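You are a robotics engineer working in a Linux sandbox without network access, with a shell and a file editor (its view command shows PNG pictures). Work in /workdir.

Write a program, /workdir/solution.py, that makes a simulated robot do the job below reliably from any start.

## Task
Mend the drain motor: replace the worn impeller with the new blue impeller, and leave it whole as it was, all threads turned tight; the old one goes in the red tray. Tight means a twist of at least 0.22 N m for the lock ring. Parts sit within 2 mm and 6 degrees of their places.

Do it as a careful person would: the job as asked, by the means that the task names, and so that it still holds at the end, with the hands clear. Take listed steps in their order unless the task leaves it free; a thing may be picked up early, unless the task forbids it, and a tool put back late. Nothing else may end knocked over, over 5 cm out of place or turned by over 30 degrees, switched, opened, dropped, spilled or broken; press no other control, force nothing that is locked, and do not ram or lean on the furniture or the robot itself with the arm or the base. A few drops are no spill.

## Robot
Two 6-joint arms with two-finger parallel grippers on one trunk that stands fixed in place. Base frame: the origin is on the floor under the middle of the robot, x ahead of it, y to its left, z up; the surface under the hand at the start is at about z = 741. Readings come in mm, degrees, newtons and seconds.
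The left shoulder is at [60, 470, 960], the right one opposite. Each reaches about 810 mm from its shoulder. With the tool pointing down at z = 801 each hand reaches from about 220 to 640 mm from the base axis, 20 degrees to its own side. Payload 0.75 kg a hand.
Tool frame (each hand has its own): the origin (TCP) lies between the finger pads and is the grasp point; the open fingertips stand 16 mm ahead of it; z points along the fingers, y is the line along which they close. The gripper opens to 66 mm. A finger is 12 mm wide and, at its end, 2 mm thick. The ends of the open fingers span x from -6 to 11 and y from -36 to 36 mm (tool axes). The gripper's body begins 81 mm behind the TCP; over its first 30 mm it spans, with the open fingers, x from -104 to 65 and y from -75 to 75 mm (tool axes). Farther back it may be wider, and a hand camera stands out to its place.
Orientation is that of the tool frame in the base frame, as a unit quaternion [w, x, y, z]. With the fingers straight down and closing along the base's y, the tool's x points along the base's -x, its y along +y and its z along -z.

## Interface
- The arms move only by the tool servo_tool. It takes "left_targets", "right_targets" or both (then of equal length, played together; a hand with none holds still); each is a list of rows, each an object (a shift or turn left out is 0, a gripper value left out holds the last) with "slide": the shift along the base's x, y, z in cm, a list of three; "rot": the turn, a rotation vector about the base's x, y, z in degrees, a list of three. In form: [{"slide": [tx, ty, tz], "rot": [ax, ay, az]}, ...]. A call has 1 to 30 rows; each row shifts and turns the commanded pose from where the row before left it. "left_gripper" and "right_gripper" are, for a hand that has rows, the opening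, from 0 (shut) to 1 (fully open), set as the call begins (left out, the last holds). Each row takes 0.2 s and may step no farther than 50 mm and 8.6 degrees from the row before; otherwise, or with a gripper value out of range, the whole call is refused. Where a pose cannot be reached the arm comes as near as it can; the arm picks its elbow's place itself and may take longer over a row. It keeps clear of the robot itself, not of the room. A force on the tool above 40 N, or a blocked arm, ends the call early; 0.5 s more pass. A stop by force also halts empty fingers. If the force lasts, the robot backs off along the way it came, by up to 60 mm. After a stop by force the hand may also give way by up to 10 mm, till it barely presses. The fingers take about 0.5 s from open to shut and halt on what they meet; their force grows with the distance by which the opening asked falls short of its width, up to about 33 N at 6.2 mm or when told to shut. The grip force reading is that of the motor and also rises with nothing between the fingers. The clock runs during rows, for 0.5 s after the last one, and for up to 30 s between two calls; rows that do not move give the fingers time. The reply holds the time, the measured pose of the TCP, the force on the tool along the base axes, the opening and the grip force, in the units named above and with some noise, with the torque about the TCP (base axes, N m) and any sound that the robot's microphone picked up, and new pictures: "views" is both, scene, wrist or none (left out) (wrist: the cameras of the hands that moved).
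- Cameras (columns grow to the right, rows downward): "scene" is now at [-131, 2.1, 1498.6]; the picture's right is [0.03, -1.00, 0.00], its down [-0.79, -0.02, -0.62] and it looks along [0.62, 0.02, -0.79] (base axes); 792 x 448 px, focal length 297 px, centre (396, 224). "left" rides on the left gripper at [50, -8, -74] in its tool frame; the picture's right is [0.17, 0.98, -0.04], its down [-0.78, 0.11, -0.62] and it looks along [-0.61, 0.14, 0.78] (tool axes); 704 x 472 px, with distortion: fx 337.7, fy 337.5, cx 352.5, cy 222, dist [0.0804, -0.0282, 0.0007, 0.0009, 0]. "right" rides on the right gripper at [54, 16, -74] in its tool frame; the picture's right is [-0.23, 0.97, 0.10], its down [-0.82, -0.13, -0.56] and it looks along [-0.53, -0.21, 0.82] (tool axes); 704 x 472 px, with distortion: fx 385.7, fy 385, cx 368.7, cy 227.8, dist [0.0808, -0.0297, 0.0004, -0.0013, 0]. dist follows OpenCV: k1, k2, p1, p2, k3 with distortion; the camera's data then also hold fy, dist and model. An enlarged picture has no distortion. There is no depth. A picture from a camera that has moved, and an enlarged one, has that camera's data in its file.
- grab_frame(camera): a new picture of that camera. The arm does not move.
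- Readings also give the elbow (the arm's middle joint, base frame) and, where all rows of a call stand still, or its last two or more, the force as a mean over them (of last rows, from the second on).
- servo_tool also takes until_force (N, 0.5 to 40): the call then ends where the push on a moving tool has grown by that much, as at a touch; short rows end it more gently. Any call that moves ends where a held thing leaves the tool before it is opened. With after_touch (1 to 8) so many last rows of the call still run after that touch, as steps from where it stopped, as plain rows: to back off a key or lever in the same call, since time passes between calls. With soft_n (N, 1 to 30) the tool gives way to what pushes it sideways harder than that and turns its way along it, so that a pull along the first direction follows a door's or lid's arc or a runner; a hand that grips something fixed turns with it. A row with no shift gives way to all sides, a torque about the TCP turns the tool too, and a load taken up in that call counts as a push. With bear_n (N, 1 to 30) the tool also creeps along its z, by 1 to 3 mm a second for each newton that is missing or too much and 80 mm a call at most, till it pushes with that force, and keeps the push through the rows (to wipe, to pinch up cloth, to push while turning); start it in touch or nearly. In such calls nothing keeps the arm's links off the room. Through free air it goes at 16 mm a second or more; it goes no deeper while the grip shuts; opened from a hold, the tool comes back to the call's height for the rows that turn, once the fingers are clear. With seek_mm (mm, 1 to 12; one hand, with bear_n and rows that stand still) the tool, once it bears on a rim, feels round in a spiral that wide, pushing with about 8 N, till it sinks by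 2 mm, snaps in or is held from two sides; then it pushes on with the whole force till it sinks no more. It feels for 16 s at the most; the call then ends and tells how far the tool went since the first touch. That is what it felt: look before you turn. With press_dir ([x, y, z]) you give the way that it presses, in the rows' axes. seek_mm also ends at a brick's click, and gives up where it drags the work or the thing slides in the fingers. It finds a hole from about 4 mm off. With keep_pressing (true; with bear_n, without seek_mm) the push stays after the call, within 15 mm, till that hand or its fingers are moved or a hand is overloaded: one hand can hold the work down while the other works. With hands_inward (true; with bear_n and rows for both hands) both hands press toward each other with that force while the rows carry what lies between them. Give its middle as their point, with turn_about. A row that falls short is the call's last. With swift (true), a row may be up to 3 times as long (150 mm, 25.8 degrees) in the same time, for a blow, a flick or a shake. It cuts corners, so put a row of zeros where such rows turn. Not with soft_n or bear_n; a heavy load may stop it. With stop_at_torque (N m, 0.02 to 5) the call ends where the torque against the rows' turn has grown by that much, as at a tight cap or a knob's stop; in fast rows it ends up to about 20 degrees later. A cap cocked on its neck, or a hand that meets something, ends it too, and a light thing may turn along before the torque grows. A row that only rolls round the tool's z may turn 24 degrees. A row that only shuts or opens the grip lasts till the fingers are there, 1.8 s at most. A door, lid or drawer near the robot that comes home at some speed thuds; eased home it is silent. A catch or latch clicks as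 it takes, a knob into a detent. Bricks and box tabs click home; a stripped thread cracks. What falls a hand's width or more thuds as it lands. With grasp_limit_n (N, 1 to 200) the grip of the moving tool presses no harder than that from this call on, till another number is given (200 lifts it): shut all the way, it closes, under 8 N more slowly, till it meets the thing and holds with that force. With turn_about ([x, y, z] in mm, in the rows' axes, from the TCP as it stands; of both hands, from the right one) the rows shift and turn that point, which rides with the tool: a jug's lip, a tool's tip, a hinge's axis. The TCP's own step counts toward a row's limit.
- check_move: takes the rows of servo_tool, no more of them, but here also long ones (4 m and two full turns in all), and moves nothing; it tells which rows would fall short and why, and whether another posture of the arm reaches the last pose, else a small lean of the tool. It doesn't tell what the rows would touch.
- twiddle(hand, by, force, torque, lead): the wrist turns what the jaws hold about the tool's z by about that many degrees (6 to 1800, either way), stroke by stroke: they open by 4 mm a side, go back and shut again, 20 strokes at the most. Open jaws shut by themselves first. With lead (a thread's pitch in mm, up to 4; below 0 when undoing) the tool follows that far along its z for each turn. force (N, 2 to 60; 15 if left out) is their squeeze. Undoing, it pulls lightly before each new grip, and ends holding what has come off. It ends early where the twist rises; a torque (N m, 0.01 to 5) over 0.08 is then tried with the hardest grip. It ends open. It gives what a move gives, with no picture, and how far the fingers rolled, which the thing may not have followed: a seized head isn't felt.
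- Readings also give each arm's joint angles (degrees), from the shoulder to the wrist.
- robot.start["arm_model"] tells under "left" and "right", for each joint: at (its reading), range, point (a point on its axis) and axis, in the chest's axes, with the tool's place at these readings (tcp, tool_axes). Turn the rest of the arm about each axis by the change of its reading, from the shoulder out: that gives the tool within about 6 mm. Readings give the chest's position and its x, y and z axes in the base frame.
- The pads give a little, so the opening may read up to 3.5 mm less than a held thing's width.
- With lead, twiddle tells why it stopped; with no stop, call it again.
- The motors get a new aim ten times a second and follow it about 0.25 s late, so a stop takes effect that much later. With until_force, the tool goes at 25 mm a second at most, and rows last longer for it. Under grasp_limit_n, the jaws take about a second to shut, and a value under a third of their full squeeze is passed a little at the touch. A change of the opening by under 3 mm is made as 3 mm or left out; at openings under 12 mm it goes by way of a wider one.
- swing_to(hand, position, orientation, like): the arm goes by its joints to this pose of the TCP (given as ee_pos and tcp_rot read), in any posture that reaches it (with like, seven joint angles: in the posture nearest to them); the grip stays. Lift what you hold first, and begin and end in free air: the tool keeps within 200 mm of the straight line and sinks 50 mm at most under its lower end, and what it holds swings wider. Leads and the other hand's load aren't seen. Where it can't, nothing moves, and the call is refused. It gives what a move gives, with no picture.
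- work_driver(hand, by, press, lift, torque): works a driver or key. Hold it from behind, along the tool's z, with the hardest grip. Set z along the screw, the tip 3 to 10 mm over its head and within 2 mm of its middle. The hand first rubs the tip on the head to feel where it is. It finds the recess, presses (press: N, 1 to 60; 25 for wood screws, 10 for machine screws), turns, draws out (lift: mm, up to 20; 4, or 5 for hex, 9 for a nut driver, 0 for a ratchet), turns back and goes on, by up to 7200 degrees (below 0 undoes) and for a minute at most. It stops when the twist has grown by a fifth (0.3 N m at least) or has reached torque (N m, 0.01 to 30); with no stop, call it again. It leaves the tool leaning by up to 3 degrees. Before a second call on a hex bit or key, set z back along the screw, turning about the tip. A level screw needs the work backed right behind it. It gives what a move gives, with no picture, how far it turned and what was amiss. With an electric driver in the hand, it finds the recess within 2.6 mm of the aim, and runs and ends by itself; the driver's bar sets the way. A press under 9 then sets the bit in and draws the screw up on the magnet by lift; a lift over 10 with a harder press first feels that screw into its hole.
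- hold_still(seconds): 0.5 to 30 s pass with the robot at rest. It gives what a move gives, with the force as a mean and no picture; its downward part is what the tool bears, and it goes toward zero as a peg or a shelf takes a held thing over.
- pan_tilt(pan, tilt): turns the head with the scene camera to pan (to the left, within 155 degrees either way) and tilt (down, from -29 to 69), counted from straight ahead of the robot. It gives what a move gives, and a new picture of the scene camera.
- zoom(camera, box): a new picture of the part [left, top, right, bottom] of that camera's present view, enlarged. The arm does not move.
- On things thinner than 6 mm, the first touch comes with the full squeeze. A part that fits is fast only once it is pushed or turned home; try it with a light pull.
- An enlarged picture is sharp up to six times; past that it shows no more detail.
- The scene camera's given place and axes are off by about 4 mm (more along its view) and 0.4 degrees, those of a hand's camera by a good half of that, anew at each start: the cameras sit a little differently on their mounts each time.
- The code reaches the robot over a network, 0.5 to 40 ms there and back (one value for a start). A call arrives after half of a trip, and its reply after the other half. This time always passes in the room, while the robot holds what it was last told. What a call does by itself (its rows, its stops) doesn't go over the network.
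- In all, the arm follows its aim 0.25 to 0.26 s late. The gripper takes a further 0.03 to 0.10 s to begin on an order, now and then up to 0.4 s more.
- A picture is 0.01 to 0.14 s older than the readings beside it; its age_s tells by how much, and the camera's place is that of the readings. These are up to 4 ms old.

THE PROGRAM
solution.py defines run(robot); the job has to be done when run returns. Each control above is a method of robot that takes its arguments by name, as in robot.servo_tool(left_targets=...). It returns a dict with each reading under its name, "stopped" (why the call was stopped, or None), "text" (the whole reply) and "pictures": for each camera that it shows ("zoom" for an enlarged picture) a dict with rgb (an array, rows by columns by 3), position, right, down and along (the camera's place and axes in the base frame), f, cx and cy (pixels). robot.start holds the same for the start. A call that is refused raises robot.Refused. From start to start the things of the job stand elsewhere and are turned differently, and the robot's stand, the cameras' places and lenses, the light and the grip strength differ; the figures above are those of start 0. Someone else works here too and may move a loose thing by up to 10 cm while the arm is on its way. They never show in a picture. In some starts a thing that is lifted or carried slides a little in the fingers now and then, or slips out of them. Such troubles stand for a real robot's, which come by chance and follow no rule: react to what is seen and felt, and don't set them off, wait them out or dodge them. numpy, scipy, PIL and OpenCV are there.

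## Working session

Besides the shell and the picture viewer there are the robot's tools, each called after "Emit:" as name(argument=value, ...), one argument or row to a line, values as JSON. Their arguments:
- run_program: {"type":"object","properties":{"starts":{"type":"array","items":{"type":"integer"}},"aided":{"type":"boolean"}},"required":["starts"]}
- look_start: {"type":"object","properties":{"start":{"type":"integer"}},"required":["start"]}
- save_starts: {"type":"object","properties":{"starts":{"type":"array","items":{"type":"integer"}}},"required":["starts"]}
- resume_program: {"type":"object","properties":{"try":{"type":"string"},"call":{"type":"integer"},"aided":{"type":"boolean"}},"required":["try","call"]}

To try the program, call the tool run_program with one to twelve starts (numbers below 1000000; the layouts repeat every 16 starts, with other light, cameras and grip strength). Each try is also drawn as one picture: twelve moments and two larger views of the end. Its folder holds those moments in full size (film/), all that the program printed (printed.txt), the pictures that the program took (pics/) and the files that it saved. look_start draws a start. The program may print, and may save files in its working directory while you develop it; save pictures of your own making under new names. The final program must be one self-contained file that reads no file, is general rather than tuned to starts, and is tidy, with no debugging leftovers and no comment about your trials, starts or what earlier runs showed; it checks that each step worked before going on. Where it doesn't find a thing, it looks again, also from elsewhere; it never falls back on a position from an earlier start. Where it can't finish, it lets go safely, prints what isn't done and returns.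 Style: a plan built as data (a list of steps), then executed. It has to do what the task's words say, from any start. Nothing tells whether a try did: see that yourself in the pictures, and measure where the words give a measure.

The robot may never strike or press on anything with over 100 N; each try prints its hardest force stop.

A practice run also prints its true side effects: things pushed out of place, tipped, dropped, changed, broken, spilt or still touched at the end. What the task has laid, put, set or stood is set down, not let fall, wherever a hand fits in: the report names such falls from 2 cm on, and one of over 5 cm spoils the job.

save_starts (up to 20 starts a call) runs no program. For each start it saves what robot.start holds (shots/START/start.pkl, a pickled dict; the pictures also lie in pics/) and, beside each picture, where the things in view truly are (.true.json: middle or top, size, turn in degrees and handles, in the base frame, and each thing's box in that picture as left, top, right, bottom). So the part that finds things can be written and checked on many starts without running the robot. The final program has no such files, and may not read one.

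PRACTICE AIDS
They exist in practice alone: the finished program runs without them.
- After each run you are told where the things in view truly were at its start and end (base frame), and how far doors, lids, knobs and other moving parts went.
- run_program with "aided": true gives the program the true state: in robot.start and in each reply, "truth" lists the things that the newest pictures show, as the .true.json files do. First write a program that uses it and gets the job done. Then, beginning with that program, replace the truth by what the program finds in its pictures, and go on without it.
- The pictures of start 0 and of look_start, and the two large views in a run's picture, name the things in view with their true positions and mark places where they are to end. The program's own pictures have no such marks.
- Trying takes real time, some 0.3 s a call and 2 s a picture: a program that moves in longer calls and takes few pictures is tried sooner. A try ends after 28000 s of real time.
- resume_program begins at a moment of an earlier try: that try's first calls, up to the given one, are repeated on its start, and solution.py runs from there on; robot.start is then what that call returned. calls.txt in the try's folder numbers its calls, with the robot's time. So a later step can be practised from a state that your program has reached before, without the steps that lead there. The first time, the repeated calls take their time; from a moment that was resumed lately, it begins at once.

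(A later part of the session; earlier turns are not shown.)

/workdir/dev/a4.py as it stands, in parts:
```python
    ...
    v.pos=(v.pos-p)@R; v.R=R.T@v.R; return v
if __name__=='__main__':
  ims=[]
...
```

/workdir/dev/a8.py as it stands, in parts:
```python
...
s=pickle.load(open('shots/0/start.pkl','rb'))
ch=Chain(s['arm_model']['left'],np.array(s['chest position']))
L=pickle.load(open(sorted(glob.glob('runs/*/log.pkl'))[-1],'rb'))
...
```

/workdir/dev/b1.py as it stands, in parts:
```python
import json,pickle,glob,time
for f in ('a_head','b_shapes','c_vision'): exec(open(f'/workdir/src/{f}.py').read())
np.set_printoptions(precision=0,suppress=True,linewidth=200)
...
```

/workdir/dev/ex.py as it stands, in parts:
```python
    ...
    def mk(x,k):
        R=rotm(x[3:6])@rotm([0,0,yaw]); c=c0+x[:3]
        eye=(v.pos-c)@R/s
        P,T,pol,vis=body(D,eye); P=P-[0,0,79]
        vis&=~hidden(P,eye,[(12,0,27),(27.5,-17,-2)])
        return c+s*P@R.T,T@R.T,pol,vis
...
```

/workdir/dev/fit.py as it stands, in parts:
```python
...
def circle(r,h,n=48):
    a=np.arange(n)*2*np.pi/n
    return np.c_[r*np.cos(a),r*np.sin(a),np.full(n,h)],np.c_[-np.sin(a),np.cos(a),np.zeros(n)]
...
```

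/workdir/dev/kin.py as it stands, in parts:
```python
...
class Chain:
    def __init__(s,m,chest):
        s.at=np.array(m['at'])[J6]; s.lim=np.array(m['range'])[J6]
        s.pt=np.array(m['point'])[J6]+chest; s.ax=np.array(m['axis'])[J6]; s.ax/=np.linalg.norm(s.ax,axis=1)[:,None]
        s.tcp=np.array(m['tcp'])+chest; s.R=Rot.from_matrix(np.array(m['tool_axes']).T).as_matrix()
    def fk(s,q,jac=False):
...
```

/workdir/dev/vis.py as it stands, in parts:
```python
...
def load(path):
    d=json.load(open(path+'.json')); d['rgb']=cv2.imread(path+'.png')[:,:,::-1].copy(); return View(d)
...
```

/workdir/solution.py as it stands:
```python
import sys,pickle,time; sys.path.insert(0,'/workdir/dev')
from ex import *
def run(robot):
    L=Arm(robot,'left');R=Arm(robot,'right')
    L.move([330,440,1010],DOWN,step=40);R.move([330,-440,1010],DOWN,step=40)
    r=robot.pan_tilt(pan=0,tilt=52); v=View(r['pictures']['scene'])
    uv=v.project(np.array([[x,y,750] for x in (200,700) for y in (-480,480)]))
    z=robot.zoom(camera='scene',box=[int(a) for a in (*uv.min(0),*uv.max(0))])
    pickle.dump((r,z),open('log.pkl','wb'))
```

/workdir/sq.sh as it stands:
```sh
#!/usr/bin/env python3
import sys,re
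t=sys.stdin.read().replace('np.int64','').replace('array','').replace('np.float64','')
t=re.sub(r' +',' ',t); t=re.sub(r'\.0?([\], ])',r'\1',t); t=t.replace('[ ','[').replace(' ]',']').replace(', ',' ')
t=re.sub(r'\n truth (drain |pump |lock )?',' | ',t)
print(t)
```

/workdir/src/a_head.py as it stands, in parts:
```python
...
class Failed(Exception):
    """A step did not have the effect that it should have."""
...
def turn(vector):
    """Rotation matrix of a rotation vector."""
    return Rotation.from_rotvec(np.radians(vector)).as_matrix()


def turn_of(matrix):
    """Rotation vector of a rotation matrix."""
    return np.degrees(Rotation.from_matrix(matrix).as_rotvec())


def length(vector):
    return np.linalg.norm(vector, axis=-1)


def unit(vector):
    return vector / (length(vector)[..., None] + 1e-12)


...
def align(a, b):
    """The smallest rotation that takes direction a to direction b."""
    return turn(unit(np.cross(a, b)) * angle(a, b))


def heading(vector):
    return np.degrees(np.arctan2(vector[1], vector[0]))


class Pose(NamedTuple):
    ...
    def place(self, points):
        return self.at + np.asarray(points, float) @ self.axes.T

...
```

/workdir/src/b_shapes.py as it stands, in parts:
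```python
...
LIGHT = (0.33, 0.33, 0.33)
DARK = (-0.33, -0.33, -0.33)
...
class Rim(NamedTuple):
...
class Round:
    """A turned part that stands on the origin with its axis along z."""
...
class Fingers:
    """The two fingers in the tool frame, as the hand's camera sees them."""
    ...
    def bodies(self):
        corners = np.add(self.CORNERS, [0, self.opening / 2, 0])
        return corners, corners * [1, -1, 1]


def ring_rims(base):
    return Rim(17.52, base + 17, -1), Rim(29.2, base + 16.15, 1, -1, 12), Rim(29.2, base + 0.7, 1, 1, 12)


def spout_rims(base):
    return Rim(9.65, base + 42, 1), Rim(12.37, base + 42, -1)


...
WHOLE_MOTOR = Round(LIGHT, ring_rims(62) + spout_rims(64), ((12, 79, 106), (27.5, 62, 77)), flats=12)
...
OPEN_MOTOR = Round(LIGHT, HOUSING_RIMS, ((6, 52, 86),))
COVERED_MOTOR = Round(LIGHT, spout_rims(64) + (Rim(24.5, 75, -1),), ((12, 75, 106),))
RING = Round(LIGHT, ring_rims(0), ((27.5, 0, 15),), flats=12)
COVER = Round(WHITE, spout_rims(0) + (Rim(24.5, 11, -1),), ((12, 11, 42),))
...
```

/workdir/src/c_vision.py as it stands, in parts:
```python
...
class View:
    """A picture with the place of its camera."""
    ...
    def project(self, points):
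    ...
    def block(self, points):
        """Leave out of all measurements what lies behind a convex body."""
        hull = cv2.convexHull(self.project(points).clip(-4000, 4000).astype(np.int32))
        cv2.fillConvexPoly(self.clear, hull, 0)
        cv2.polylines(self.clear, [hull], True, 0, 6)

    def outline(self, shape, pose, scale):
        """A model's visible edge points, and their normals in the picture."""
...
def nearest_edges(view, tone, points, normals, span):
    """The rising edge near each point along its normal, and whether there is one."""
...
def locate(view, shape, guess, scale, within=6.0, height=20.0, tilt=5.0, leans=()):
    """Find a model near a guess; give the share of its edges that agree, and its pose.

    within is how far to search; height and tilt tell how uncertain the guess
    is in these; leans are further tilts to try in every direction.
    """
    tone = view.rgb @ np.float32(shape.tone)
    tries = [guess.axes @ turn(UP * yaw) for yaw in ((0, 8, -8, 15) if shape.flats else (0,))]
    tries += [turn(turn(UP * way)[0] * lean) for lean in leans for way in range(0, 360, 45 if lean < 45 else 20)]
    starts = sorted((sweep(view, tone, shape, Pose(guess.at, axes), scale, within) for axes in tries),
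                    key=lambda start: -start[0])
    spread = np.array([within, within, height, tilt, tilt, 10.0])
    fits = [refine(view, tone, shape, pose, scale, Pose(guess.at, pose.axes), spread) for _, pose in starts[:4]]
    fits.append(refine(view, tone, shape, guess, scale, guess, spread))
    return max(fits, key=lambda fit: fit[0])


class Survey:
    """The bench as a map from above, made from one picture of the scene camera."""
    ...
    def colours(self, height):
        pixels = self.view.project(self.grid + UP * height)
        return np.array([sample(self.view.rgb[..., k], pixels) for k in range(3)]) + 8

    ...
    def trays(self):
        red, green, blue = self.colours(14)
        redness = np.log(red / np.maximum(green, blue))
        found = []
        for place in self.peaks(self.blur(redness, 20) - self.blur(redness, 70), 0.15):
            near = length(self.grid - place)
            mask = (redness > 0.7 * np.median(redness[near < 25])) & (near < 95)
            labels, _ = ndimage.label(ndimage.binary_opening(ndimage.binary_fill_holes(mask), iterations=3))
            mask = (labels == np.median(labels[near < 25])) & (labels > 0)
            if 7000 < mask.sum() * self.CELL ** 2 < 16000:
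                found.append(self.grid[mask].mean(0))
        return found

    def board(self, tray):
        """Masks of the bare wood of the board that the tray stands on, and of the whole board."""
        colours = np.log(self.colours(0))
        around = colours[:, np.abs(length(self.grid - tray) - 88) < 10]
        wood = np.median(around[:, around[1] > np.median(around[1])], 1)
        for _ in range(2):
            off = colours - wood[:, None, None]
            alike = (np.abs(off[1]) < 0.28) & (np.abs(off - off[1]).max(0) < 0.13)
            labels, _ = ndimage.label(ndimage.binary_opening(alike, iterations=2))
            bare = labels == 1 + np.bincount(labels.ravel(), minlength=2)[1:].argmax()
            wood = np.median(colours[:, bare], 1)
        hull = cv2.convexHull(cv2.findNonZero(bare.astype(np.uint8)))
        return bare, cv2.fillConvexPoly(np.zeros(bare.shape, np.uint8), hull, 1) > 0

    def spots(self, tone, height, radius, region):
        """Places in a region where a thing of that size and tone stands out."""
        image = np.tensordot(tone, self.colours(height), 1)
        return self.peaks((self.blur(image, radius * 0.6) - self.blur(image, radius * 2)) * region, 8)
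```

View /workdir/pics/m.png

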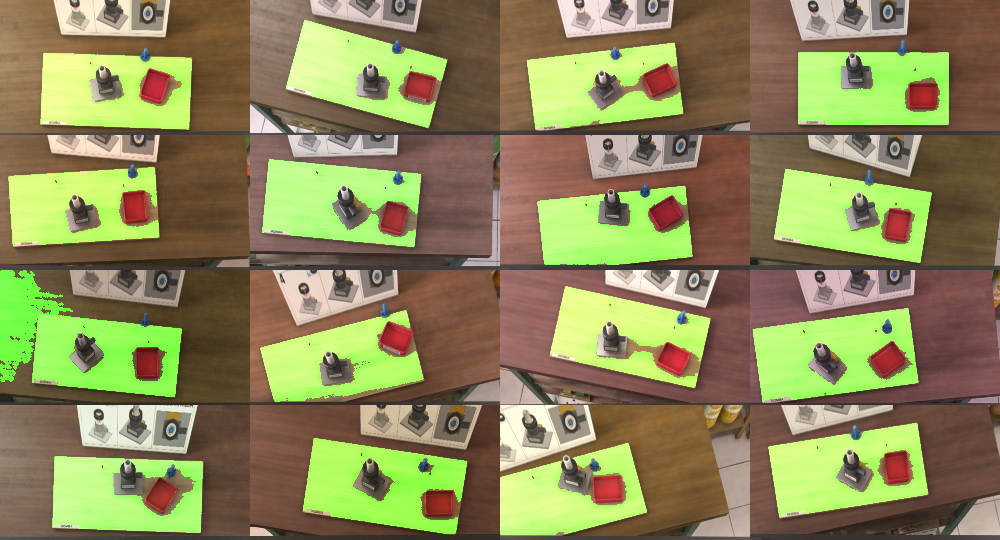

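```bash
cd /workdir/src && python3 - <<'E'
t=open('c_vision.py').read()
t=t.replace("""        for _ in range(2):
            off = colours - wood[:, None, None]
            alike = (np.abs(off[1]) < 0.28) & (np.abs(off - off[1]).max(0) < 0.13)
""","""        smooth = ndimage.morphological_gradient(colours[1], 3) < 0.16
        for _ in range(2):
            off = colours - wood[:, None, None]
            alike = smooth & (np.abs(off[1]) < 0.32) & (np.abs(off - off[1]).max(0) < 0.13)
""")
t=t.replace("if 7000 < mask.sum() * self.CELL ** 2 < 16000:","if 7000 < mask.sum() * self.CELL ** 2 < 16000 and near[mask].max() < 92:")
t=t.replace("tilt, tilt, 10.0])","tilt, tilt, 10.0 if shape.flats else 0.01])")
open('c_vision.py','w').write(t)
t=open('b_shapes.py').read()
t=t.replace("RING = Round(LIGHT, ring_rims(0), ((27.5, 0, 15),), flats=12)","RING = Round(LIGHT, ring_rims(0), ((12, 17, 44), (27.5, 0, 15)), flats=12)")
t=t.replace("COVERED_MOTOR = Round(LIGHT, spout_rims(64) + (Rim(24.5, 75, -1),), ((12, 75, 106),))\n","")
open('b_shapes.py','w').write(t)
E
cat > d_arm.py <<'E'
# -------------------------------------------------------------------- arms

class Chain:
    """Kinematics of one arm, from the robot's own model of it."""
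    JOINTS = [0, 1, 3, 4, 5, 6]

    def __init__(self, model, chest):
        self.rest, self.limits, points, axes = (np.array(model[key])[self.JOINTS]
                                                for key in ("at", "range", "point", "axis"))
        self.points, self.axes = points + chest, unit(axes)
        self.tool = Pose(np.add(model["tcp"], chest), Rotation.from_matrix(np.transpose(model["tool_axes"])).as_matrix())

    def forward(self, joints):
        """The tool's pose, and its change with each joint."""
        link, points, axes = Pose(np.zeros(3)), [], []
        for point, axis, rotation in zip(self.points, self.axes, turn(self.axes * (joints - self.rest)[:, None])):
            points.append(link.place(point))
            axes.append(link.axes @ axis)
            link = link @ Pose(point - rotation @ point, rotation)
        tool = link @ self.tool
        return tool, np.c_[np.radians(np.cross(axes, tool.at - points)), axes].T

    def inverse(self, pose, joints):
        for _ in range(60):
            tool, slope = self.forward(joints)
            error = np.r_[pose.at - tool.at, turn_of(pose.axes @ tool.axes.T)]
            step = np.linalg.solve(slope.T @ slope + 0.01 * np.eye(6), slope.T @ error)
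            joints = np.clip(joints + step * 15 / max(15, np.abs(step).max()), *self.limits.T)
            if np.abs(step).max() < 2e-3:
                break
        return joints


class Arm:
    """One arm, with its sag, joint friction and hand-eye errors taken out."""

    def __init__(self, robot, side):
        self.robot, self.side = robot, side
        self.chain = Chain(robot.start["arm_model"][side], robot.start["chest position"])
        self.shoulder = self.chain.points[1]
        self.friction = np.array([0.22, 0.6, 0.45, 0.1, 0.1, 0.1])  # how far a joint trails its aim
        self.sag = np.zeros(6)
        self.lean = np.zeros(3)         # error of the read orientation, in axes that turn with the arm
        self.mount = Pose(np.zeros(3))  # error of the read pose that rolls with the hand
        self.finger_fits = []
        self.fingers = np.zeros(3)      # where the camera sees the TCP, against where it should
        self.held = None                # pose of the held part in the tool frame
        self.read(robot.start)
        self.aim = self.joints

    def read(self, reply):
        """Take in a reply; the pose reading adds digits to the joint readings."""
        joints = np.array(reply[f"{self.side}_joint angles"])[Chain.JOINTS]
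        tool, slope = self.chain.forward(joints)
        axes = Rotation.from_quat(np.roll(reply[f"{self.side}_tcp_rot"], -1)).as_matrix()
        error = np.r_[reply[f"{self.side}_ee_pos"] - tool.at, turn_of(axes @ tool.axes.T), np.zeros(6)]
        weight = np.repeat([10, 16, 25, 25], 3)
        self.joints = joints + np.linalg.lstsq(np.r_[slope, np.eye(6)] * weight[:, None], error * weight, rcond=None)[0]
        self.flange = self.chain.forward(self.joints)[0]
        self.width = reply[f"{self.side}_gripper_width"]
        self.twist = reply[f"{self.side}_wrist_torque"][2]
        self.stopped = reply["stopped"]

    def facing(self, point):
        """Axes with x pointing level from the shoulder toward a point."""
        return turn(UP * heading(point - self.shoulder))

    def hand(self, flange):
        hand = flange @ self.mount
        return Pose(hand.at, turn(self.facing(hand.at) @ self.lean) @ hand.axes)

    @property
    def tool(self):
        return self.hand(self.flange) @ Pose(self.fingers)

    def joints_for(self, tool, near):
        hand = tool @ Pose(-self.fingers)
        hand = Pose(hand.at, turn(self.facing(hand.at) @ -self.lean) @ hand.axes)
        return self.chain.inverse(hand @ self.mount.inverse(), near)

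    def stance(self, point, tilt=None, roll=0.0):
        """The tool at a point, leaning outward by tilt, or by the least that reaches."""
        tilt = self.tilt_to_reach(point) if tilt is None else tilt
        return Pose(point, self.facing(point) @ turn([0, -tilt, 0]) @ turn(UP * roll) @ TOOL_DOWN)

    def tilt_to_reach(self, point):
        """The least outward lean of the tool with which the arm gets to a point; 90 if none does."""
        tilts = np.radians(np.arange(90))
        offset = point - self.shoulder
        wrist = np.hypot(length(offset[..., :2])[..., None] - HAND * np.sin(tilts),
                         offset[..., 2:] + HAND * np.cos(tilts))
        return np.cumprod(wrist > REACH, -1).sum(-1)

    def servo(self, aims, opening=None, **options):
        """Play joint aims as rows."""
        if opening is not None:
            options[f"{self.side}_gripper"] = float(np.clip(opening / WIDE, 0, 1))
        for chunk in np.array_split(aims, (len(aims) + 29) // 30):
            poses = [self.chain.forward(aim)[0] for aim in (self.aim, *chunk)]
            rows = [{"slide": ((b.at - a.at) / 10).tolist(), "rot": turn_of(b.axes @ a.axes.T).tolist()}
                    for a, b in zip(poses, poses[1:])]
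            self.read(self.robot.servo_tool(**{f"{self.side}_targets": rows}, **options))
            self.aim = chunk[-1]
            if self.stopped:
                self.aim = self.joints + self.sag
                return

    def move(self, goal, speed=30.0, spin=6.0, free=True, **options):
        """Go straight to a pose, at so many mm and degrees a row.

        Each joint is aimed ahead by its friction. What is left over after a
        move through free air corrects the estimates of sag and friction.
        """
        start = self.tool
        roll = self.joints[5] - self.joints_for(goal, self.joints * [1, 1, 1, 1, 1, 0])[5]
        swing = turn_of(goal.axes @ turn(UP * -roll) @ start.axes.T)
        rows = 1 + int(max(length(goal.at - start.at) / speed, length(swing + start.axis * roll) / spin,
                           length(swing + goal.axis * roll) / spin))
        path = [self.joints]
        for part in np.arange(1, rows + 1) / rows:
            axes = turn(swing * part) @ start.axes @ turn(UP * roll * part)
            path.append(self.joints_for(Pose(start.at + (goal.at - start.at) * part, axes), path[-1]))
        ways = np.clip(np.diff(path, axis=0) * rows / 0.15, -1, 1)
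        aims = path + self.sag + self.friction * np.r_[ways[:1], ways]
        self.servo(np.r_[aims, aims[-1:]], **options)
        if free and not self.stopped:
            short = np.clip(path[-1] - self.joints, -1, 1)
            self.sag = self.sag + 0.6 * short
            self.friction = np.clip(self.friction + 0.15 * short * ways[-1], 0, 1.2)

    def trim(self, point, carried, tolerance=0.4):
        """Bring a point of the tool frame over a point, by small moves of the wrist."""
        for _ in range(12):
            error = (point - self.tool.place(carried))[:2]
            if length(error) < tolerance:
                return
            step = np.zeros(6)
            step[3:5] = np.linalg.lstsq(self.chain.forward(self.joints)[1][:2, 3:5], error, rcond=None)[0]
            self.servo([self.aim + np.clip(0.6 * step, -1, 1)])

    def grip(self, opening):
        self.servo([self.aim] * 4, opening)

    def look(self):
        """A picture of the hand's camera, placed truly, with the fingers left out."""
        reply = self.robot.grab_frame(camera=self.side)
        view = View(reply["pictures"][self.side])
        hand = self.hand(self.flange)
        view.camera = hand @ self.flange.inverse() @ view.camera
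        if self.held is None and self.width > 60 and len(self.finger_fits) < 7:
            agreement, pose = locate(view, Fingers(self.width), hand, 1.0, within=6.5, height=3, tilt=0.01)
            if agreement > 0.45:
                self.finger_fits.append(hand.inverse().place(pose.at))
                self.fingers = np.median(self.finger_fits, 0)
        for finger in Fingers(self.width).bodies():
            view.block(self.tool.place(finger))
        return view

    def calibrate(self, sightings):
        """Learn the hand-eye errors from sightings of one upright thing.

        Each sighting is the read flange pose, the camera's pose on the hand and
        the thing's pose before the camera at nominal size. Gives the thing's
        place and scale.
        """
        def misfit(x):
            self.lean, self.mount = x[4:7], Pose(np.r_[x[7:9], 0], turn(np.r_[x[9:11], 0]))
            seen = [self.hand(flange) @ camera @ Pose(thing.at * x[3], thing.axes) for flange, camera, thing in sightings]
            return np.concatenate([np.r_[(pose.at - x[:3]) / [0.25, 0.25, 0.4], pose.axis[:2] / 0.008] for pose in seen]
                                  + [x[4:] / 5])

        flange, camera, thing = sightings[-1]
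        best = least_squares(misfit, np.r_[(flange @ camera @ thing).at, 1, np.zeros(7)], loss="soft_l1").x
        self.misfit = misfit(best)
        if np.median(np.abs(misfit(best))) > 2 or not 0.8 < best[3] < 1.2:
            raise Failed("the views of the motor disagree")
        return best[:3], best[3]


E
cat > e_job.py <<'E'
# ----------------------------------------------------------------- the job

class Job:
    def __init__(self, robot):
        self.robot = robot
        self.arms = [Arm(robot, side) for side in ("left", "right")]
        self.level, self.scale = BENCH, 1.0

    def stand_aside(self, arm):
        aside = np.array([330, 0.94 * arm.shoulder[1], BENCH + 250])
        if length(aside - arm.tool.at) > 30:
            arm.move(arm.stance(aside), speed=40)

    def survey(self):
        for arm in self.arms:
            self.stand_aside(arm)
        scene = View(self.robot.pan_tilt(pan=0, tilt=52)["pictures"]["scene"])
        corners = scene.project([[x, y, self.level] for x in Survey.AREA[0] for y in Survey.AREA[1]])
        box = np.r_[corners.min(0), corners.max(0)].astype(int).tolist()
        survey = Survey(View(self.robot.zoom(camera="scene", box=box)["pictures"]["zoom"]), self.level)
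        self.tray = survey.trays()[0]
        self.bare, self.board = survey.board(self.tray)
        self.motor = survey.spots(DARK, 45, 28, ndimage.binary_erosion(self.board, iterations=15))[0]
        self.arm = min(self.arms, key=lambda arm: length(self.motor - arm.shoulder) - 30 * (arm.side == "left"))

    def measure_motor(self):
        arm, sightings, pose = self.arm, [], Pose(self.motor)
        for height, back, roll, within in ((165, 0, 0, 40), (135, 0, 0, 12), (135, 35, 0, 8), (135, 0, 110, 10),
                                          (135, 0, -110, 10), (135, -15, 0, 10), (170, 0, 0, 10)):
            point = pose.place(UP * 85) + UP * (height - 85) + arm.facing(pose.at)[:, 0] * back
            arm.move(arm.stance(point, roll=roll))
            view = arm.look()
            agreement, pose = locate(view, WHOLE_MOTOR, pose, 1.0, within)
            sightings.append((arm.flange, arm.hand(arm.flange).inverse() @ view.camera,
                              view.camera.inverse() @ pose @ Pose(UP * 85)))
        middle, self.scale = arm.calibrate(sightings)
        self.motor = middle - UP * 85 * self.scale
        print('CAL', self.motor, round(self.scale, 4), 'lean', arm.lean, 'mount', arm.mount.at, turn_of(arm.mount.axes), 'fing', arm.fingers, np.std(arm.finger_fits, 0), len(arm.finger_fits))
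        log(arm.misfit[:-7].reshape(-1, 5) * [.25, .25, .4, .46, .46])


def run(robot):
    job = Job(robot)
    job.survey()
    job.measure_motor()
E
cat > z_debug.py <<'E'


# ---- development harness
import pickle as _pk, os as _os, traceback as _tb, sys as _sys
np.set_printoptions(precision=1, suppress=True, linewidth=220)
_logf = open('log.txt', 'w'); _st = dict(n=0, truth={}, k=0, pic=None)
_print = print
def log(*a): _print(_st['n'], *a, file=_logf, flush=True)
def print(*a): _print(*a); log(*a)
def _name(s): return next((k for k, v in globals().items() if v is s), type(s).__name__)
_locate = locate
def locate(view, shape, guess, scale, *a, **k):
    q, pose = _locate(view, shape, guess, scale, *a, **k)
    _os.makedirs('fits', exist_ok=True); _st['k'] += 1
    tag = f"{_st['n']:03d}_{_st['k']:03d}_{_name(shape)}"
    _pk.dump(dict(pic=_st['pic'], camera=tuple(view.camera), clear=np.packbits(view.clear), shape=_name(shape), guess=tuple(guess), scale=scale, a=a, k=k, q=q, pose=tuple(pose), truth=dict(_st['truth']), opening=getattr(shape, 'opening', 0)), open(f'fits/{tag}.pkl', 'wb'))
    log('  fit', _st['k'], _name(shape), '%.2f' % q, pose.at, 'd', pose.at - guess.at, 'tilt', turn_of(align(UP, pose.axis))[:2])
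    return q, pose
_move = Arm.move
def _m(self, goal, *a, **k):
    _move(self, goal, *a, **k)
    log('  move', _sys._getframe(1).f_code.co_name, self.side[0], goal.at, 'err', self.tool.at - goal.at, turn_of(self.tool.axes @ goal.axes.T), 'F', _st['r'][self.side + '_force'], 'Tz', self.twist, 'w', self.width, 'q6 %.0f' % self.joints[5])
Arm.move = _m
_trim = Arm.trim
def _t(self, point, carried, *a, **k):
    n = _st['n']; e = self.tool.place(carried) - point; _trim(self, point, carried, *a, **k); log('  trim', _st['n'] - n, e, self.tool.place(carried) - point)
Arm.trim = _t
class _Robot:
    def __init__(s, r): s.r = r; s.start = r.start; s.Refused = r.Refused
    def __getattr__(s, n):
        def f(**k):
            r = getattr(s.r, n)(**k); _st['n'] += 1; _st['r'] = r
            for p in (r.get('pictures') or {}).values(): _st['pic'] = dict(p, rgb=cv2.imencode('.png', np.asarray(p['rgb']))[1])
            extra = [l for l in r['text'].split('\n') if l and not l.startswith(('time_s', 'left_', 'right_', 'chest', 'head', 'left joints', 'right joints'))]
            if r['stopped'] or extra and n == 'servo_tool': log('  TEXT', r['stopped'], *extra)
            for t in r.get('truth') or []:
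                if 'centre' in t and 'board' not in t['name']:
                    v = (t['centre'], t['yaw'], t['tilt'])
                    if _st['truth'].get(t['name']) != v: log('     TRUE', t['name'], *v, *([t['size']] if t['name'] not in _st['truth'] else []))
                    _st['truth'][t['name']] = v
            return r
        return f
_run = run
def run(robot):
    try: _run(_Robot(robot))
    except Exception: print(_tb.format_exc()[-900:])
E
cd .. && cat > mk.sh <<'E'
#!/bin/bash
# mk.sh [final]
cd /workdir; cat src/[a-y]_*.py > solution.py; [ "$1" = final ] || cat src/z_debug.py >> solution.py; python3 -m py_compile solution.py
E
chmod +x mk.sh; ./mk.sh; df -h /workdir | tail -1; nproc
```

```text
/dev/vda        252G  1.8G   80G   3% /
2
```

Emit:
run_program(
  starts=[0,1,8,14],
  aided=true,
)

```text
start 0: the program ran to its end; ended at 35 s after 19 calls; force stops 0; side effects: none; picture: runs/020_start0/film.png
truly, at the start (base frame, mm): drain motor middle [390.0, 101.0, 786.0], turned -80.0 degrees; blue impeller middle [516.0, -56.0, 768.0], turned -17.0 degrees; pump cover middle [390.0, 101.0, 833.0], turned -80.0 degrees; lock ring middle [390.0, 101.0, 819.0], turned -80.0 degrees; worn impeller middle [390.0, 101.0, 818.0], turned -80.0 degrees; scrap top [388.0, -94.0, 755.0], turned -19.0 degrees; red tray middle [388.0, -94.0, 762.0], turned -19.0 degrees; drain motor parts board middle [381.0, 61.0, 751.0], turned -93.0 degrees; drain motor leaflet middle [705.0, 67.0, 873.0], turned -92.0 degrees
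truly, at the end (base frame, mm): drain motor middle [390.0, 101.0, 786.0], turned -80.0 degrees; blue impeller middle [516.0, -56.0, 768.0], turned -17.0 degrees; pump cover middle [390.0, 101.0, 833.0], turned -80.0 degrees; lock ring middle [390.0, 101.0, 819.0], turned -80.0 degrees; worn impeller middle [390.0, 101.0, 818.0], turned -80.0 degrees; scrap top [388.0, -94.0, 755.0], turned -19.0 degrees; drain motor parts board middle [381.0, 61.0, 751.0], turned -93.0 degrees; red tray middle [388.0, -94.0, 762.0], turned -19.0 degrees; drain motor leaflet middle [705.0, 67.0, 873.0], turned -92.0 degrees
CAL [387.2  99.  750.6] 0.9645 lean [ 0.8  3.4 -0.1] mount [ 0.8 -3.6  0. ] [ 0.5 -2.2  0. ] fing [ 0.3  1.7 -2.7] [0.1 0.1 0.2] 7

start 1: the program ran to its end; ended at 35 s after 19 calls; force stops 0; side effects: none; picture: runs/020_start1/film.png
truly, at the start (base frame, mm): drain motor middle [389.0, 30.0, 798.0], turned -96.0 degrees; blue impeller middle [538.0, -71.0, 780.0], turned -11.0 degrees; pump cover middle [389.0, 30.0, 845.0], turned -96.0 degrees; lock ring middle [389.0, 30.0, 831.0], turned -96.0 degrees; worn impeller middle [389.0, 30.0, 829.0], turned -96.0 degrees; scrap top [378.0, -160.0, 768.0], turned -104.0 degrees; red tray middle [378.0, -160.0, 775.0], turned -104.0 degrees; drain motor parts board middle [440.0, 49.0, 763.0], turned -106.0 degrees; drain motor leaflet middle [744.0, 40.0, 886.0], turned -100.0 degrees
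truly, at the end (base frame, mm): drain motor middle [389.0, 30.0, 798.0], turned -96.0 degrees; blue impeller middle [538.0, -71.0, 780.0], turned -11.0 degrees; pump cover middle [389.0, 30.0, 845.0], turned -96.0 degrees; lock ring middle [389.0, 30.0, 831.0], turned -96.0 degrees; worn impeller middle [389.0, 30.0, 829.0], turned -96.0 degrees; scrap top [378.0, -160.0, 768.0], turned -104.0 degrees; drain motor parts board middle [440.0, 49.0, 763.0], turned -106.0 degrees; red tray middle [378.0, -160.0, 775.0], turned -104.0 degrees; drain motor leaflet middle [744.0, 40.0, 886.0], turned -100.0 degrees
CAL [390.4  35.8 761.2] 0.9718 lean [ 2.5 -0.3  1.4] mount [-0.   1.3  0. ] [ 0.6 -0.1  0. ] fing [ 0.5 -0.9 -4. ] [0.1 0.2 0.2] 7

start 8: the program ran to its end; ended at 33 s after 19 calls; force stops 0; side effects: none; picture: runs/020_start8/film.png
truly, at the start (base frame, mm): drain motor middle [398.0, 170.0, 787.0], turned -47.0 degrees; blue impeller middle [538.0, -63.0, 765.0], turned -11.0 degrees; pump cover middle [398.0, 170.0, 832.0], turned -47.0 degrees; lock ring middle [398.0, 170.0, 819.0], turned -47.0 degrees; worn impeller middle [398.0, 170.0, 817.0], turned -47.0 degrees; scrap top [362.0, -70.0, 757.0], turned -178.0 degrees; red tray middle [362.0, -70.0, 764.0], turned -178.0 degrees; drain motor parts board middle [400.0, 90.0, 753.0], turned -96.0 degrees; drain motor leaflet middle [721.0, 5.0, 876.0], turned -97.0 degrees
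truly, at the end (base frame, mm): drain motor middle [398.0, 170.0, 787.0], turned -47.0 degrees; blue impeller middle [538.0, -63.0, 765.0], turned -11.0 degrees; pump cover middle [398.0, 170.0, 832.0], turned -47.0 degrees; lock ring middle [398.0, 170.0, 819.0], turned -47.0 degrees; worn impeller middle [398.0, 170.0, 817.0], turned -47.0 degrees; scrap top [362.0, -70.0, 757.0], turned -178.0 degrees; drain motor parts board middle [400.0, 90.0, 753.0], turned -96.0 degrees; red tray middle [362.0, -70.0, 764.0], turned -178.0 degrees; drain motor leaflet middle [721.0, 5.0, 876.0], turned -97.0 degrees
CAL [394.4 167.8 739.7] 0.9769 lean [2.2 4.2 1.8] mount [-0.6 -3.   0. ] [ 0.2 -0.6  0. ] fing [1.  2.5 0.9] [0.1 0.  0.1] 7

start 14: the program ran to its end; ended at 33 s after 19 calls; force stops 0; side effects: none; picture: runs/020_start14/film.png
truly, at the start (base frame, mm): drain motor middle [421.0, 207.0, 798.0], turned -105.0 degrees; blue impeller middle [477.0, 131.0, 780.0], turned 140.0 degrees; pump cover middle [421.0, 207.0, 844.0], turned -105.0 degrees; lock ring middle [421.0, 207.0, 830.0], turned -105.0 degrees; scrap top [381.0, 76.0, 768.0], turned 93.0 degrees; red tray middle [381.0, 76.0, 775.0], turned 93.0 degrees; drain motor leaflet middle [613.0, 356.0, 887.0], turned -71.0 degrees; drain motor parts board middle [360.0, 242.0, 764.0], turned -75.0 degrees
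truly, at the end (base frame, mm): drain motor middle [421.0, 207.0, 798.0], turned -105.0 degrees; blue impeller middle [477.0, 131.0, 780.0], turned 140.0 degrees; pump cover middle [421.0, 207.0, 844.0], turned -105.0 degrees; lock ring middle [421.0, 207.0, 830.0], turned -105.0 degrees; worn impeller middle [421.0, 207.0, 829.0], turned -105.0 degrees; scrap top [381.0, 76.0, 768.0], turned 93.0 degrees; drain motor parts board middle [360.0, 242.0, 764.0], turned -75.0 degrees; red tray middle [381.0, 76.0, 775.0], turned 93.0 degrees; drain motor leaflet middle [613.0, 356.0, 887.0], turned -71.0 degrees
CAL [420.9 210.5 764. ] 0.9377 lean [1.8 0.  0.3] mount [-0.3 -3.5  0. ] [0.1 0.1 0. ] fing [-1.   3.6 -1.2] [0.2 0.1 0.2] 7
```

```bash
cd /workdir && for s in 0 8; do grep -v -e TRUE -e Fingers runs/020_start$s/log.txt | ./sq.sh; done;  for s in 1 14; do tail -7 runs/020_start$s/log.txt | ./sq.sh; grep "TRUE pump" runs/020_start$s/log.txt; done; grep "TRUE pump" runs/020_start8/log.txt
cat > dev/show.py <<'E'
import sys,pickle,glob
for f in ('a_head','b_shapes','c_vision'): exec(open(f'/workdir/src/{f}.py').read())
np.set_printoptions(precision=2,suppress=True,linewidth=200)
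def loadfit(f):
    d=pickle.load(open(f,'rb')); p=dict(d['pic']); p['rgb']=cv2.imdecode(p['rgb'],1); v=View(p); v.raw=p['rgb']; v.camera=Pose(*d['camera'])
    v.clear=np.unpackbits(d['clear'])[:v.clear.size].reshape(v.clear.shape).copy()
    d['name']=d['shape']; d['shape']=Fingers(d['opening']) if d['shape']=='Fingers' else globals().get(d['shape']); d['pose']=Pose(*d['pose']); d['guess']=Pose(*d['guess']); d['view']=v; d['f']=f
    return d
def overlay(d,size=380,full=False):
    v=d['view']; P,n=v.outline(d['shape'],d['pose'],d['scale']); uv=v.project(P)
    e,found,clear=nearest_edges(v,v.rgb@np.float32(d['shape'].tone),P,n,2); good=found&(length(e-uv)<0.8)
    c=(uv.min(0)+uv.max(0))/2; h=(uv.max(0)-uv.min(0)).max()/2+20
    if full: c=v.centre; h=v.rgb.shape[1]/2
    k=size/2/h; M=np.array([[k,0,size/2-k*c[0]],[0,k,size/2-k*c[1]]])
    im=(255*(v.raw[...,::-1]/255.)**0.7).astype(np.uint8); im[(v.clear>0)&(cv2.erode(v.clear,None)==0)]=(255,0,255)
    im=cv2.warpAffine(im,M,(size,size),flags=cv2.INTER_CUBIC)
    for p,g,cl in zip(uv,good,clear):
        if cl: cv2.circle(im,tuple(np.round((M@[*p,1])*16).astype(int).tolist()),20,(0,255,0) if g else (0,0,255),-1,cv2.LINE_AA,4)
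    cv2.putText(im,d['f'].split('_start')[-1].replace('fits/','')[:-4][:26]+' %.2f'%d['q'],(2,12),0,0.42,(0,255,255),1,cv2.LINE_AA)
    return im
def sheet(ims,cols=4,out='/workdir/pics/m.png'):
    ims=ims+[ims[0]*0]*(-len(ims)%cols); cv2.imwrite(out,np.vstack([np.hstack(ims[i:i+cols]) for i in range(0,len(ims),cols)]))
if __name__=='__main__':
    fs=[a for a in sys.argv[1:] if a[0]!='-']; D=[loadfit(f) for f in fs]
    if '-r' in sys.argv:
        for d in D: d['q'],d['pose']=locate(d['view'],d['shape'],d['guess'],d['scale'],*d['a'],**d['k'])
    sheet([overlay(d,380 if len(D)<9 else 280,'-f' in sys.argv) for d in D],min(4,len(D)) if len(D)<9 else 5)
E
python3 dev/show.py runs/020_start8/fits/*WHOLE*
```

```text
1 move stand_aside l [330 441.8 1000] err [-2.1 -0.6 5.8] [-0.8 -0.2 0.2] F [5.1 -1.7 2.6] Tz 0.09 w 66 q6 -0
2 move stand_aside r [330 -441.8 1000] err [-3.2 0.4 6.1] [1.2 -0.1 -0.2] F [4.9 1.2 1.8] Tz -0.06 w 66 q6 -1
5 move measure_motor l [374 84 915] err [-2.6 1.3 -8.9] [0.1 0.7 0.1] F [-4.6 6.5 -1.1] Tz 0.1 w 66 q6 -0
6 fit 2 WHOLE_MOTOR 0.39 [392.3 98.6 741.8] d [18.3 14.6 -8.2] tilt [-0.2 1.1]
7 move measure_motor l [394 98.9 876.7] err [-1.8 1.1 -5.3] [0.3 0.5 -0.3] F [-0.8 0.9 2.3] Tz 0.04 w 66 q6 -0
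8 fit 4 WHOLE_MOTOR 0.36 [391.3 95.7 743.2] d [-1 -2.9 1.5] tilt [-1.7 0.8]
9 move measure_motor l [415.6 71.9 878.2] err [0.9 1.5 0.1] [0.3 0 -0.2] F [-6.4 6.5 0.2] Tz -0.05 w 66 q6 -0
10 fit 6 WHOLE_MOTOR 0.46 [393.8 97.3 743.8] d [2.5 1.6 0.5] tilt [-1.7 -1.6]
11 move measure_motor l [391.4 99.8 878.7] err [1.2 2.1 -6.8] [2 -0.8 0.3] F [6.5 -6.7 -1.9] Tz -0.09 w 66 q6 111
12 fit 8 WHOLE_MOTOR 0.42 [389.1 91.1 742.7] d [-4.7 -6.1 -1.1] tilt [-5.8 -0.5]
14 move measure_motor l [388.4 99.7 877.2] err [-2.1 2.9 -1.4] [1.1 1.8 0.5] F [-2.6 2.4 -3] Tz 0.05 w 66 q6 -110
15 fit 10 WHOLE_MOTOR 0.33 [393 87.5 737.5] d [3.9 -3.7 -5.2] tilt [-2.8 -3.5]
16 move measure_motor l [377.9 102.9 872.2] err [-1.4 1 -1.3] [-0.6 -0.2 -0.6] F [5.6 -5.5 -0.2] Tz -0.08 w 66 q6 -1
17 fit 12 WHOLE_MOTOR 0.39 [395.1 97.1 746.8] d [2.2 9.7 9.3] tilt [-1.3 -2]
18 move measure_motor l [392.2 99 916.7] err [1.3 0.8 2.5] [-0.5 -0.3 -0.1] F [-4.8 5.9 -1.6] Tz -0.07 w 66 q6 -0
19 fit 14 WHOLE_MOTOR 0.44 [395.2 97.5 745.2] d [0.1 0.4 -1.6] tilt [-1.3 -1.9]
19 CAL [387.2 99 750.6] 0.9645 lean [0.8 3.4 -0.1] mount [0.8 -3.6 0] [0.5 -2.2 0] fing [0.3 1.7 -2.7] [0.1 0.1 0.2] 7
19 [[0.7 0.3 -0.2 1.7 -0.9]
 [0.2 -0.8 -0.2 1.4 0.6]
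 [0 -0 1.2 -1 0.6]
 [3.3 -0.2 -1.4 -0.2 1.1]
 [-1.8 -0.3 -6.5 0.4 0.1]
 [-0.5 0.2 2.9 -1.4 0.2]
 [-0.4 1.3 3.3 -1.3 0.3]]

1 move stand_aside l [330 441.9 1000] err [-4 0.5 3.8] [-0.4 -0.1 0.1] F [4.3 -1.6 2] Tz 0.05 w 65.9 q6 -0
2 move stand_aside r [330 -441.7 1000] err [-0.6 0.5 8.8] [1.3 0.3 -0.2] F [4.7 1 1.5] Tz -0.02 w 65.9 q6 -1
5 move measure_motor l [388 166 915] err [-3.2 1.8 -9] [0.3 0.6 0.1] F [-6.4 5.4 -2.1] Tz 0.07 w 65.9 q6 0
6 fit 2 WHOLE_MOTOR 0.48 [400.5 158.6 733.9] d [12.5 -7.4 -16.1] tilt [-3.6 -1.1]
7 move measure_motor l [398.9 164 868.8] err [0.4 0.1 -1.1] [-0.2 0 -0.2] F [-6.2 4.3 0.8] Tz 0.01 w 65.9 q6 -0
8 fit 4 WHOLE_MOTOR 0.42 [400.1 161 737.1] d [-0.4 2.5 3.2] tilt [-3.8 -1.4]
9 move measure_motor l [424 143.1 871.9] err [0.3 0 -1.3] [0.3 0.2 -0.3] F [-6.1 6.1 -0.2] Tz -0.05 w 65.9 q6 -0
10 fit 6 WHOLE_MOTOR 0.37 [402.4 161.3 727.3] d [2.3 0.2 -9.8] tilt [-4.3 -2.4]
11 move measure_motor l [398.9 167.6 862] err [-0.9 0.5 -5.3] [1.9 0.1 -0] F [5 -4.7 -1.3] Tz -0.07 w 65.9 q6 111
12 fit 8 WHOLE_MOTOR 0.43 [397.5 163.4 732.3] d [-5 2.1 5] tilt [-5.2 -3.5]
14 move measure_motor l [392.2 171 866.8] err [-2.2 2 -3.7] [0 2 0.7] F [3.1 -3 -2.5] Tz 0.08 w 65.9 q6 -111
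15 fit 10 WHOLE_MOTOR 0.38 [396.5 153.7 738] d [-0.9 -9.7 5.7] tilt [-4.8 0.6]
16 move measure_motor l [386.5 171 872.7] err [5.4 -6.1 7.1] [-2.2 -2 -0.6] F [4.8 -4 -1.1] Tz -0.06 w 65.9 q6 -0
17 fit 12 WHOLE_MOTOR 0.43 [401.2 160.5 736.4] d [4.7 6.8 -1.6] tilt [-3.8 -1.5]
18 move measure_motor l [399 166.1 906.2] err [-1.7 1.2 -0.4] [-0.3 -0.4 -0.1] F [-4.5 4.2 -1.2] Tz -0.06 w 65.9 q6 0
19 fit 14 WHOLE_MOTOR 0.47 [400.2 158.6 734] d [-1.1 -1.9 -2.4] tilt [-3.6 -1.2]
19 CAL [394.4 167.8 739.7] 0.9769 lean [2.2 4.2 1.8] mount [-0.6 -3 0] [0.2 -0.6 0] fing [1 2.5 0.9] [0.1 0 0.1] 7
19 [[-0.4 0.2 -0.6 0.1 -0.4]
 [-0.2 -0.5 2.4 -0.1 -0.2]
 [0.3 -0.1 -5.2 -1.1 0.3]
 [0.1 4.4 -3 -2.3 0.1]
 [0.4 -0.2 1.4 2.8 0.5]
 [0.2 0.2 1.8 -0.3 -0.2]
 [-0.7 -0.2 -0 0.1 -0.4]]

19 [[0.4 0 -3 -0.5 0.2]
 [-0.1 0.1 0.9 0.6 -1.9]
 [-0 -0.7 -4.9 -1.6 -1.1]
 [0.2 3.2 -4.1 -0.9 0.3]
 [0.2 -0.5 2.1 1.9 0.2]
 [-0.4 -0.1 0 1.7 -1.2]
 [-2.7 0.3 2.1 -0.2 1.2]]

1      TRUE pump cover [389.0, 30.0, 845.0] -96.0 0 [47.0, 47.0, 40.0]
19 [[-0.8 -0.1 0.5 -0.8 0]
 [0.2 -0 -1.3 -0.7 -0.2]
 [-0 -0.1 1.3 -0.5 -0.4]
 [-0.1 0.2 -2 -0.5 0.4]
 [0.3 0 0.2 1.5 0.3]
 [0.9 -0.3 -2.8 2.1 0.3]
 [-1.1 0.2 0.6 -0.7 -0.1]]

1      TRUE pump cover [421.0, 207.0, 844.0] -105.0 0 [46.0, 46.0, 39.0]
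1      TRUE pump cover [398.0, 170.0, 832.0] -47.0 0 [45.0, 45.0, 39.0]
```

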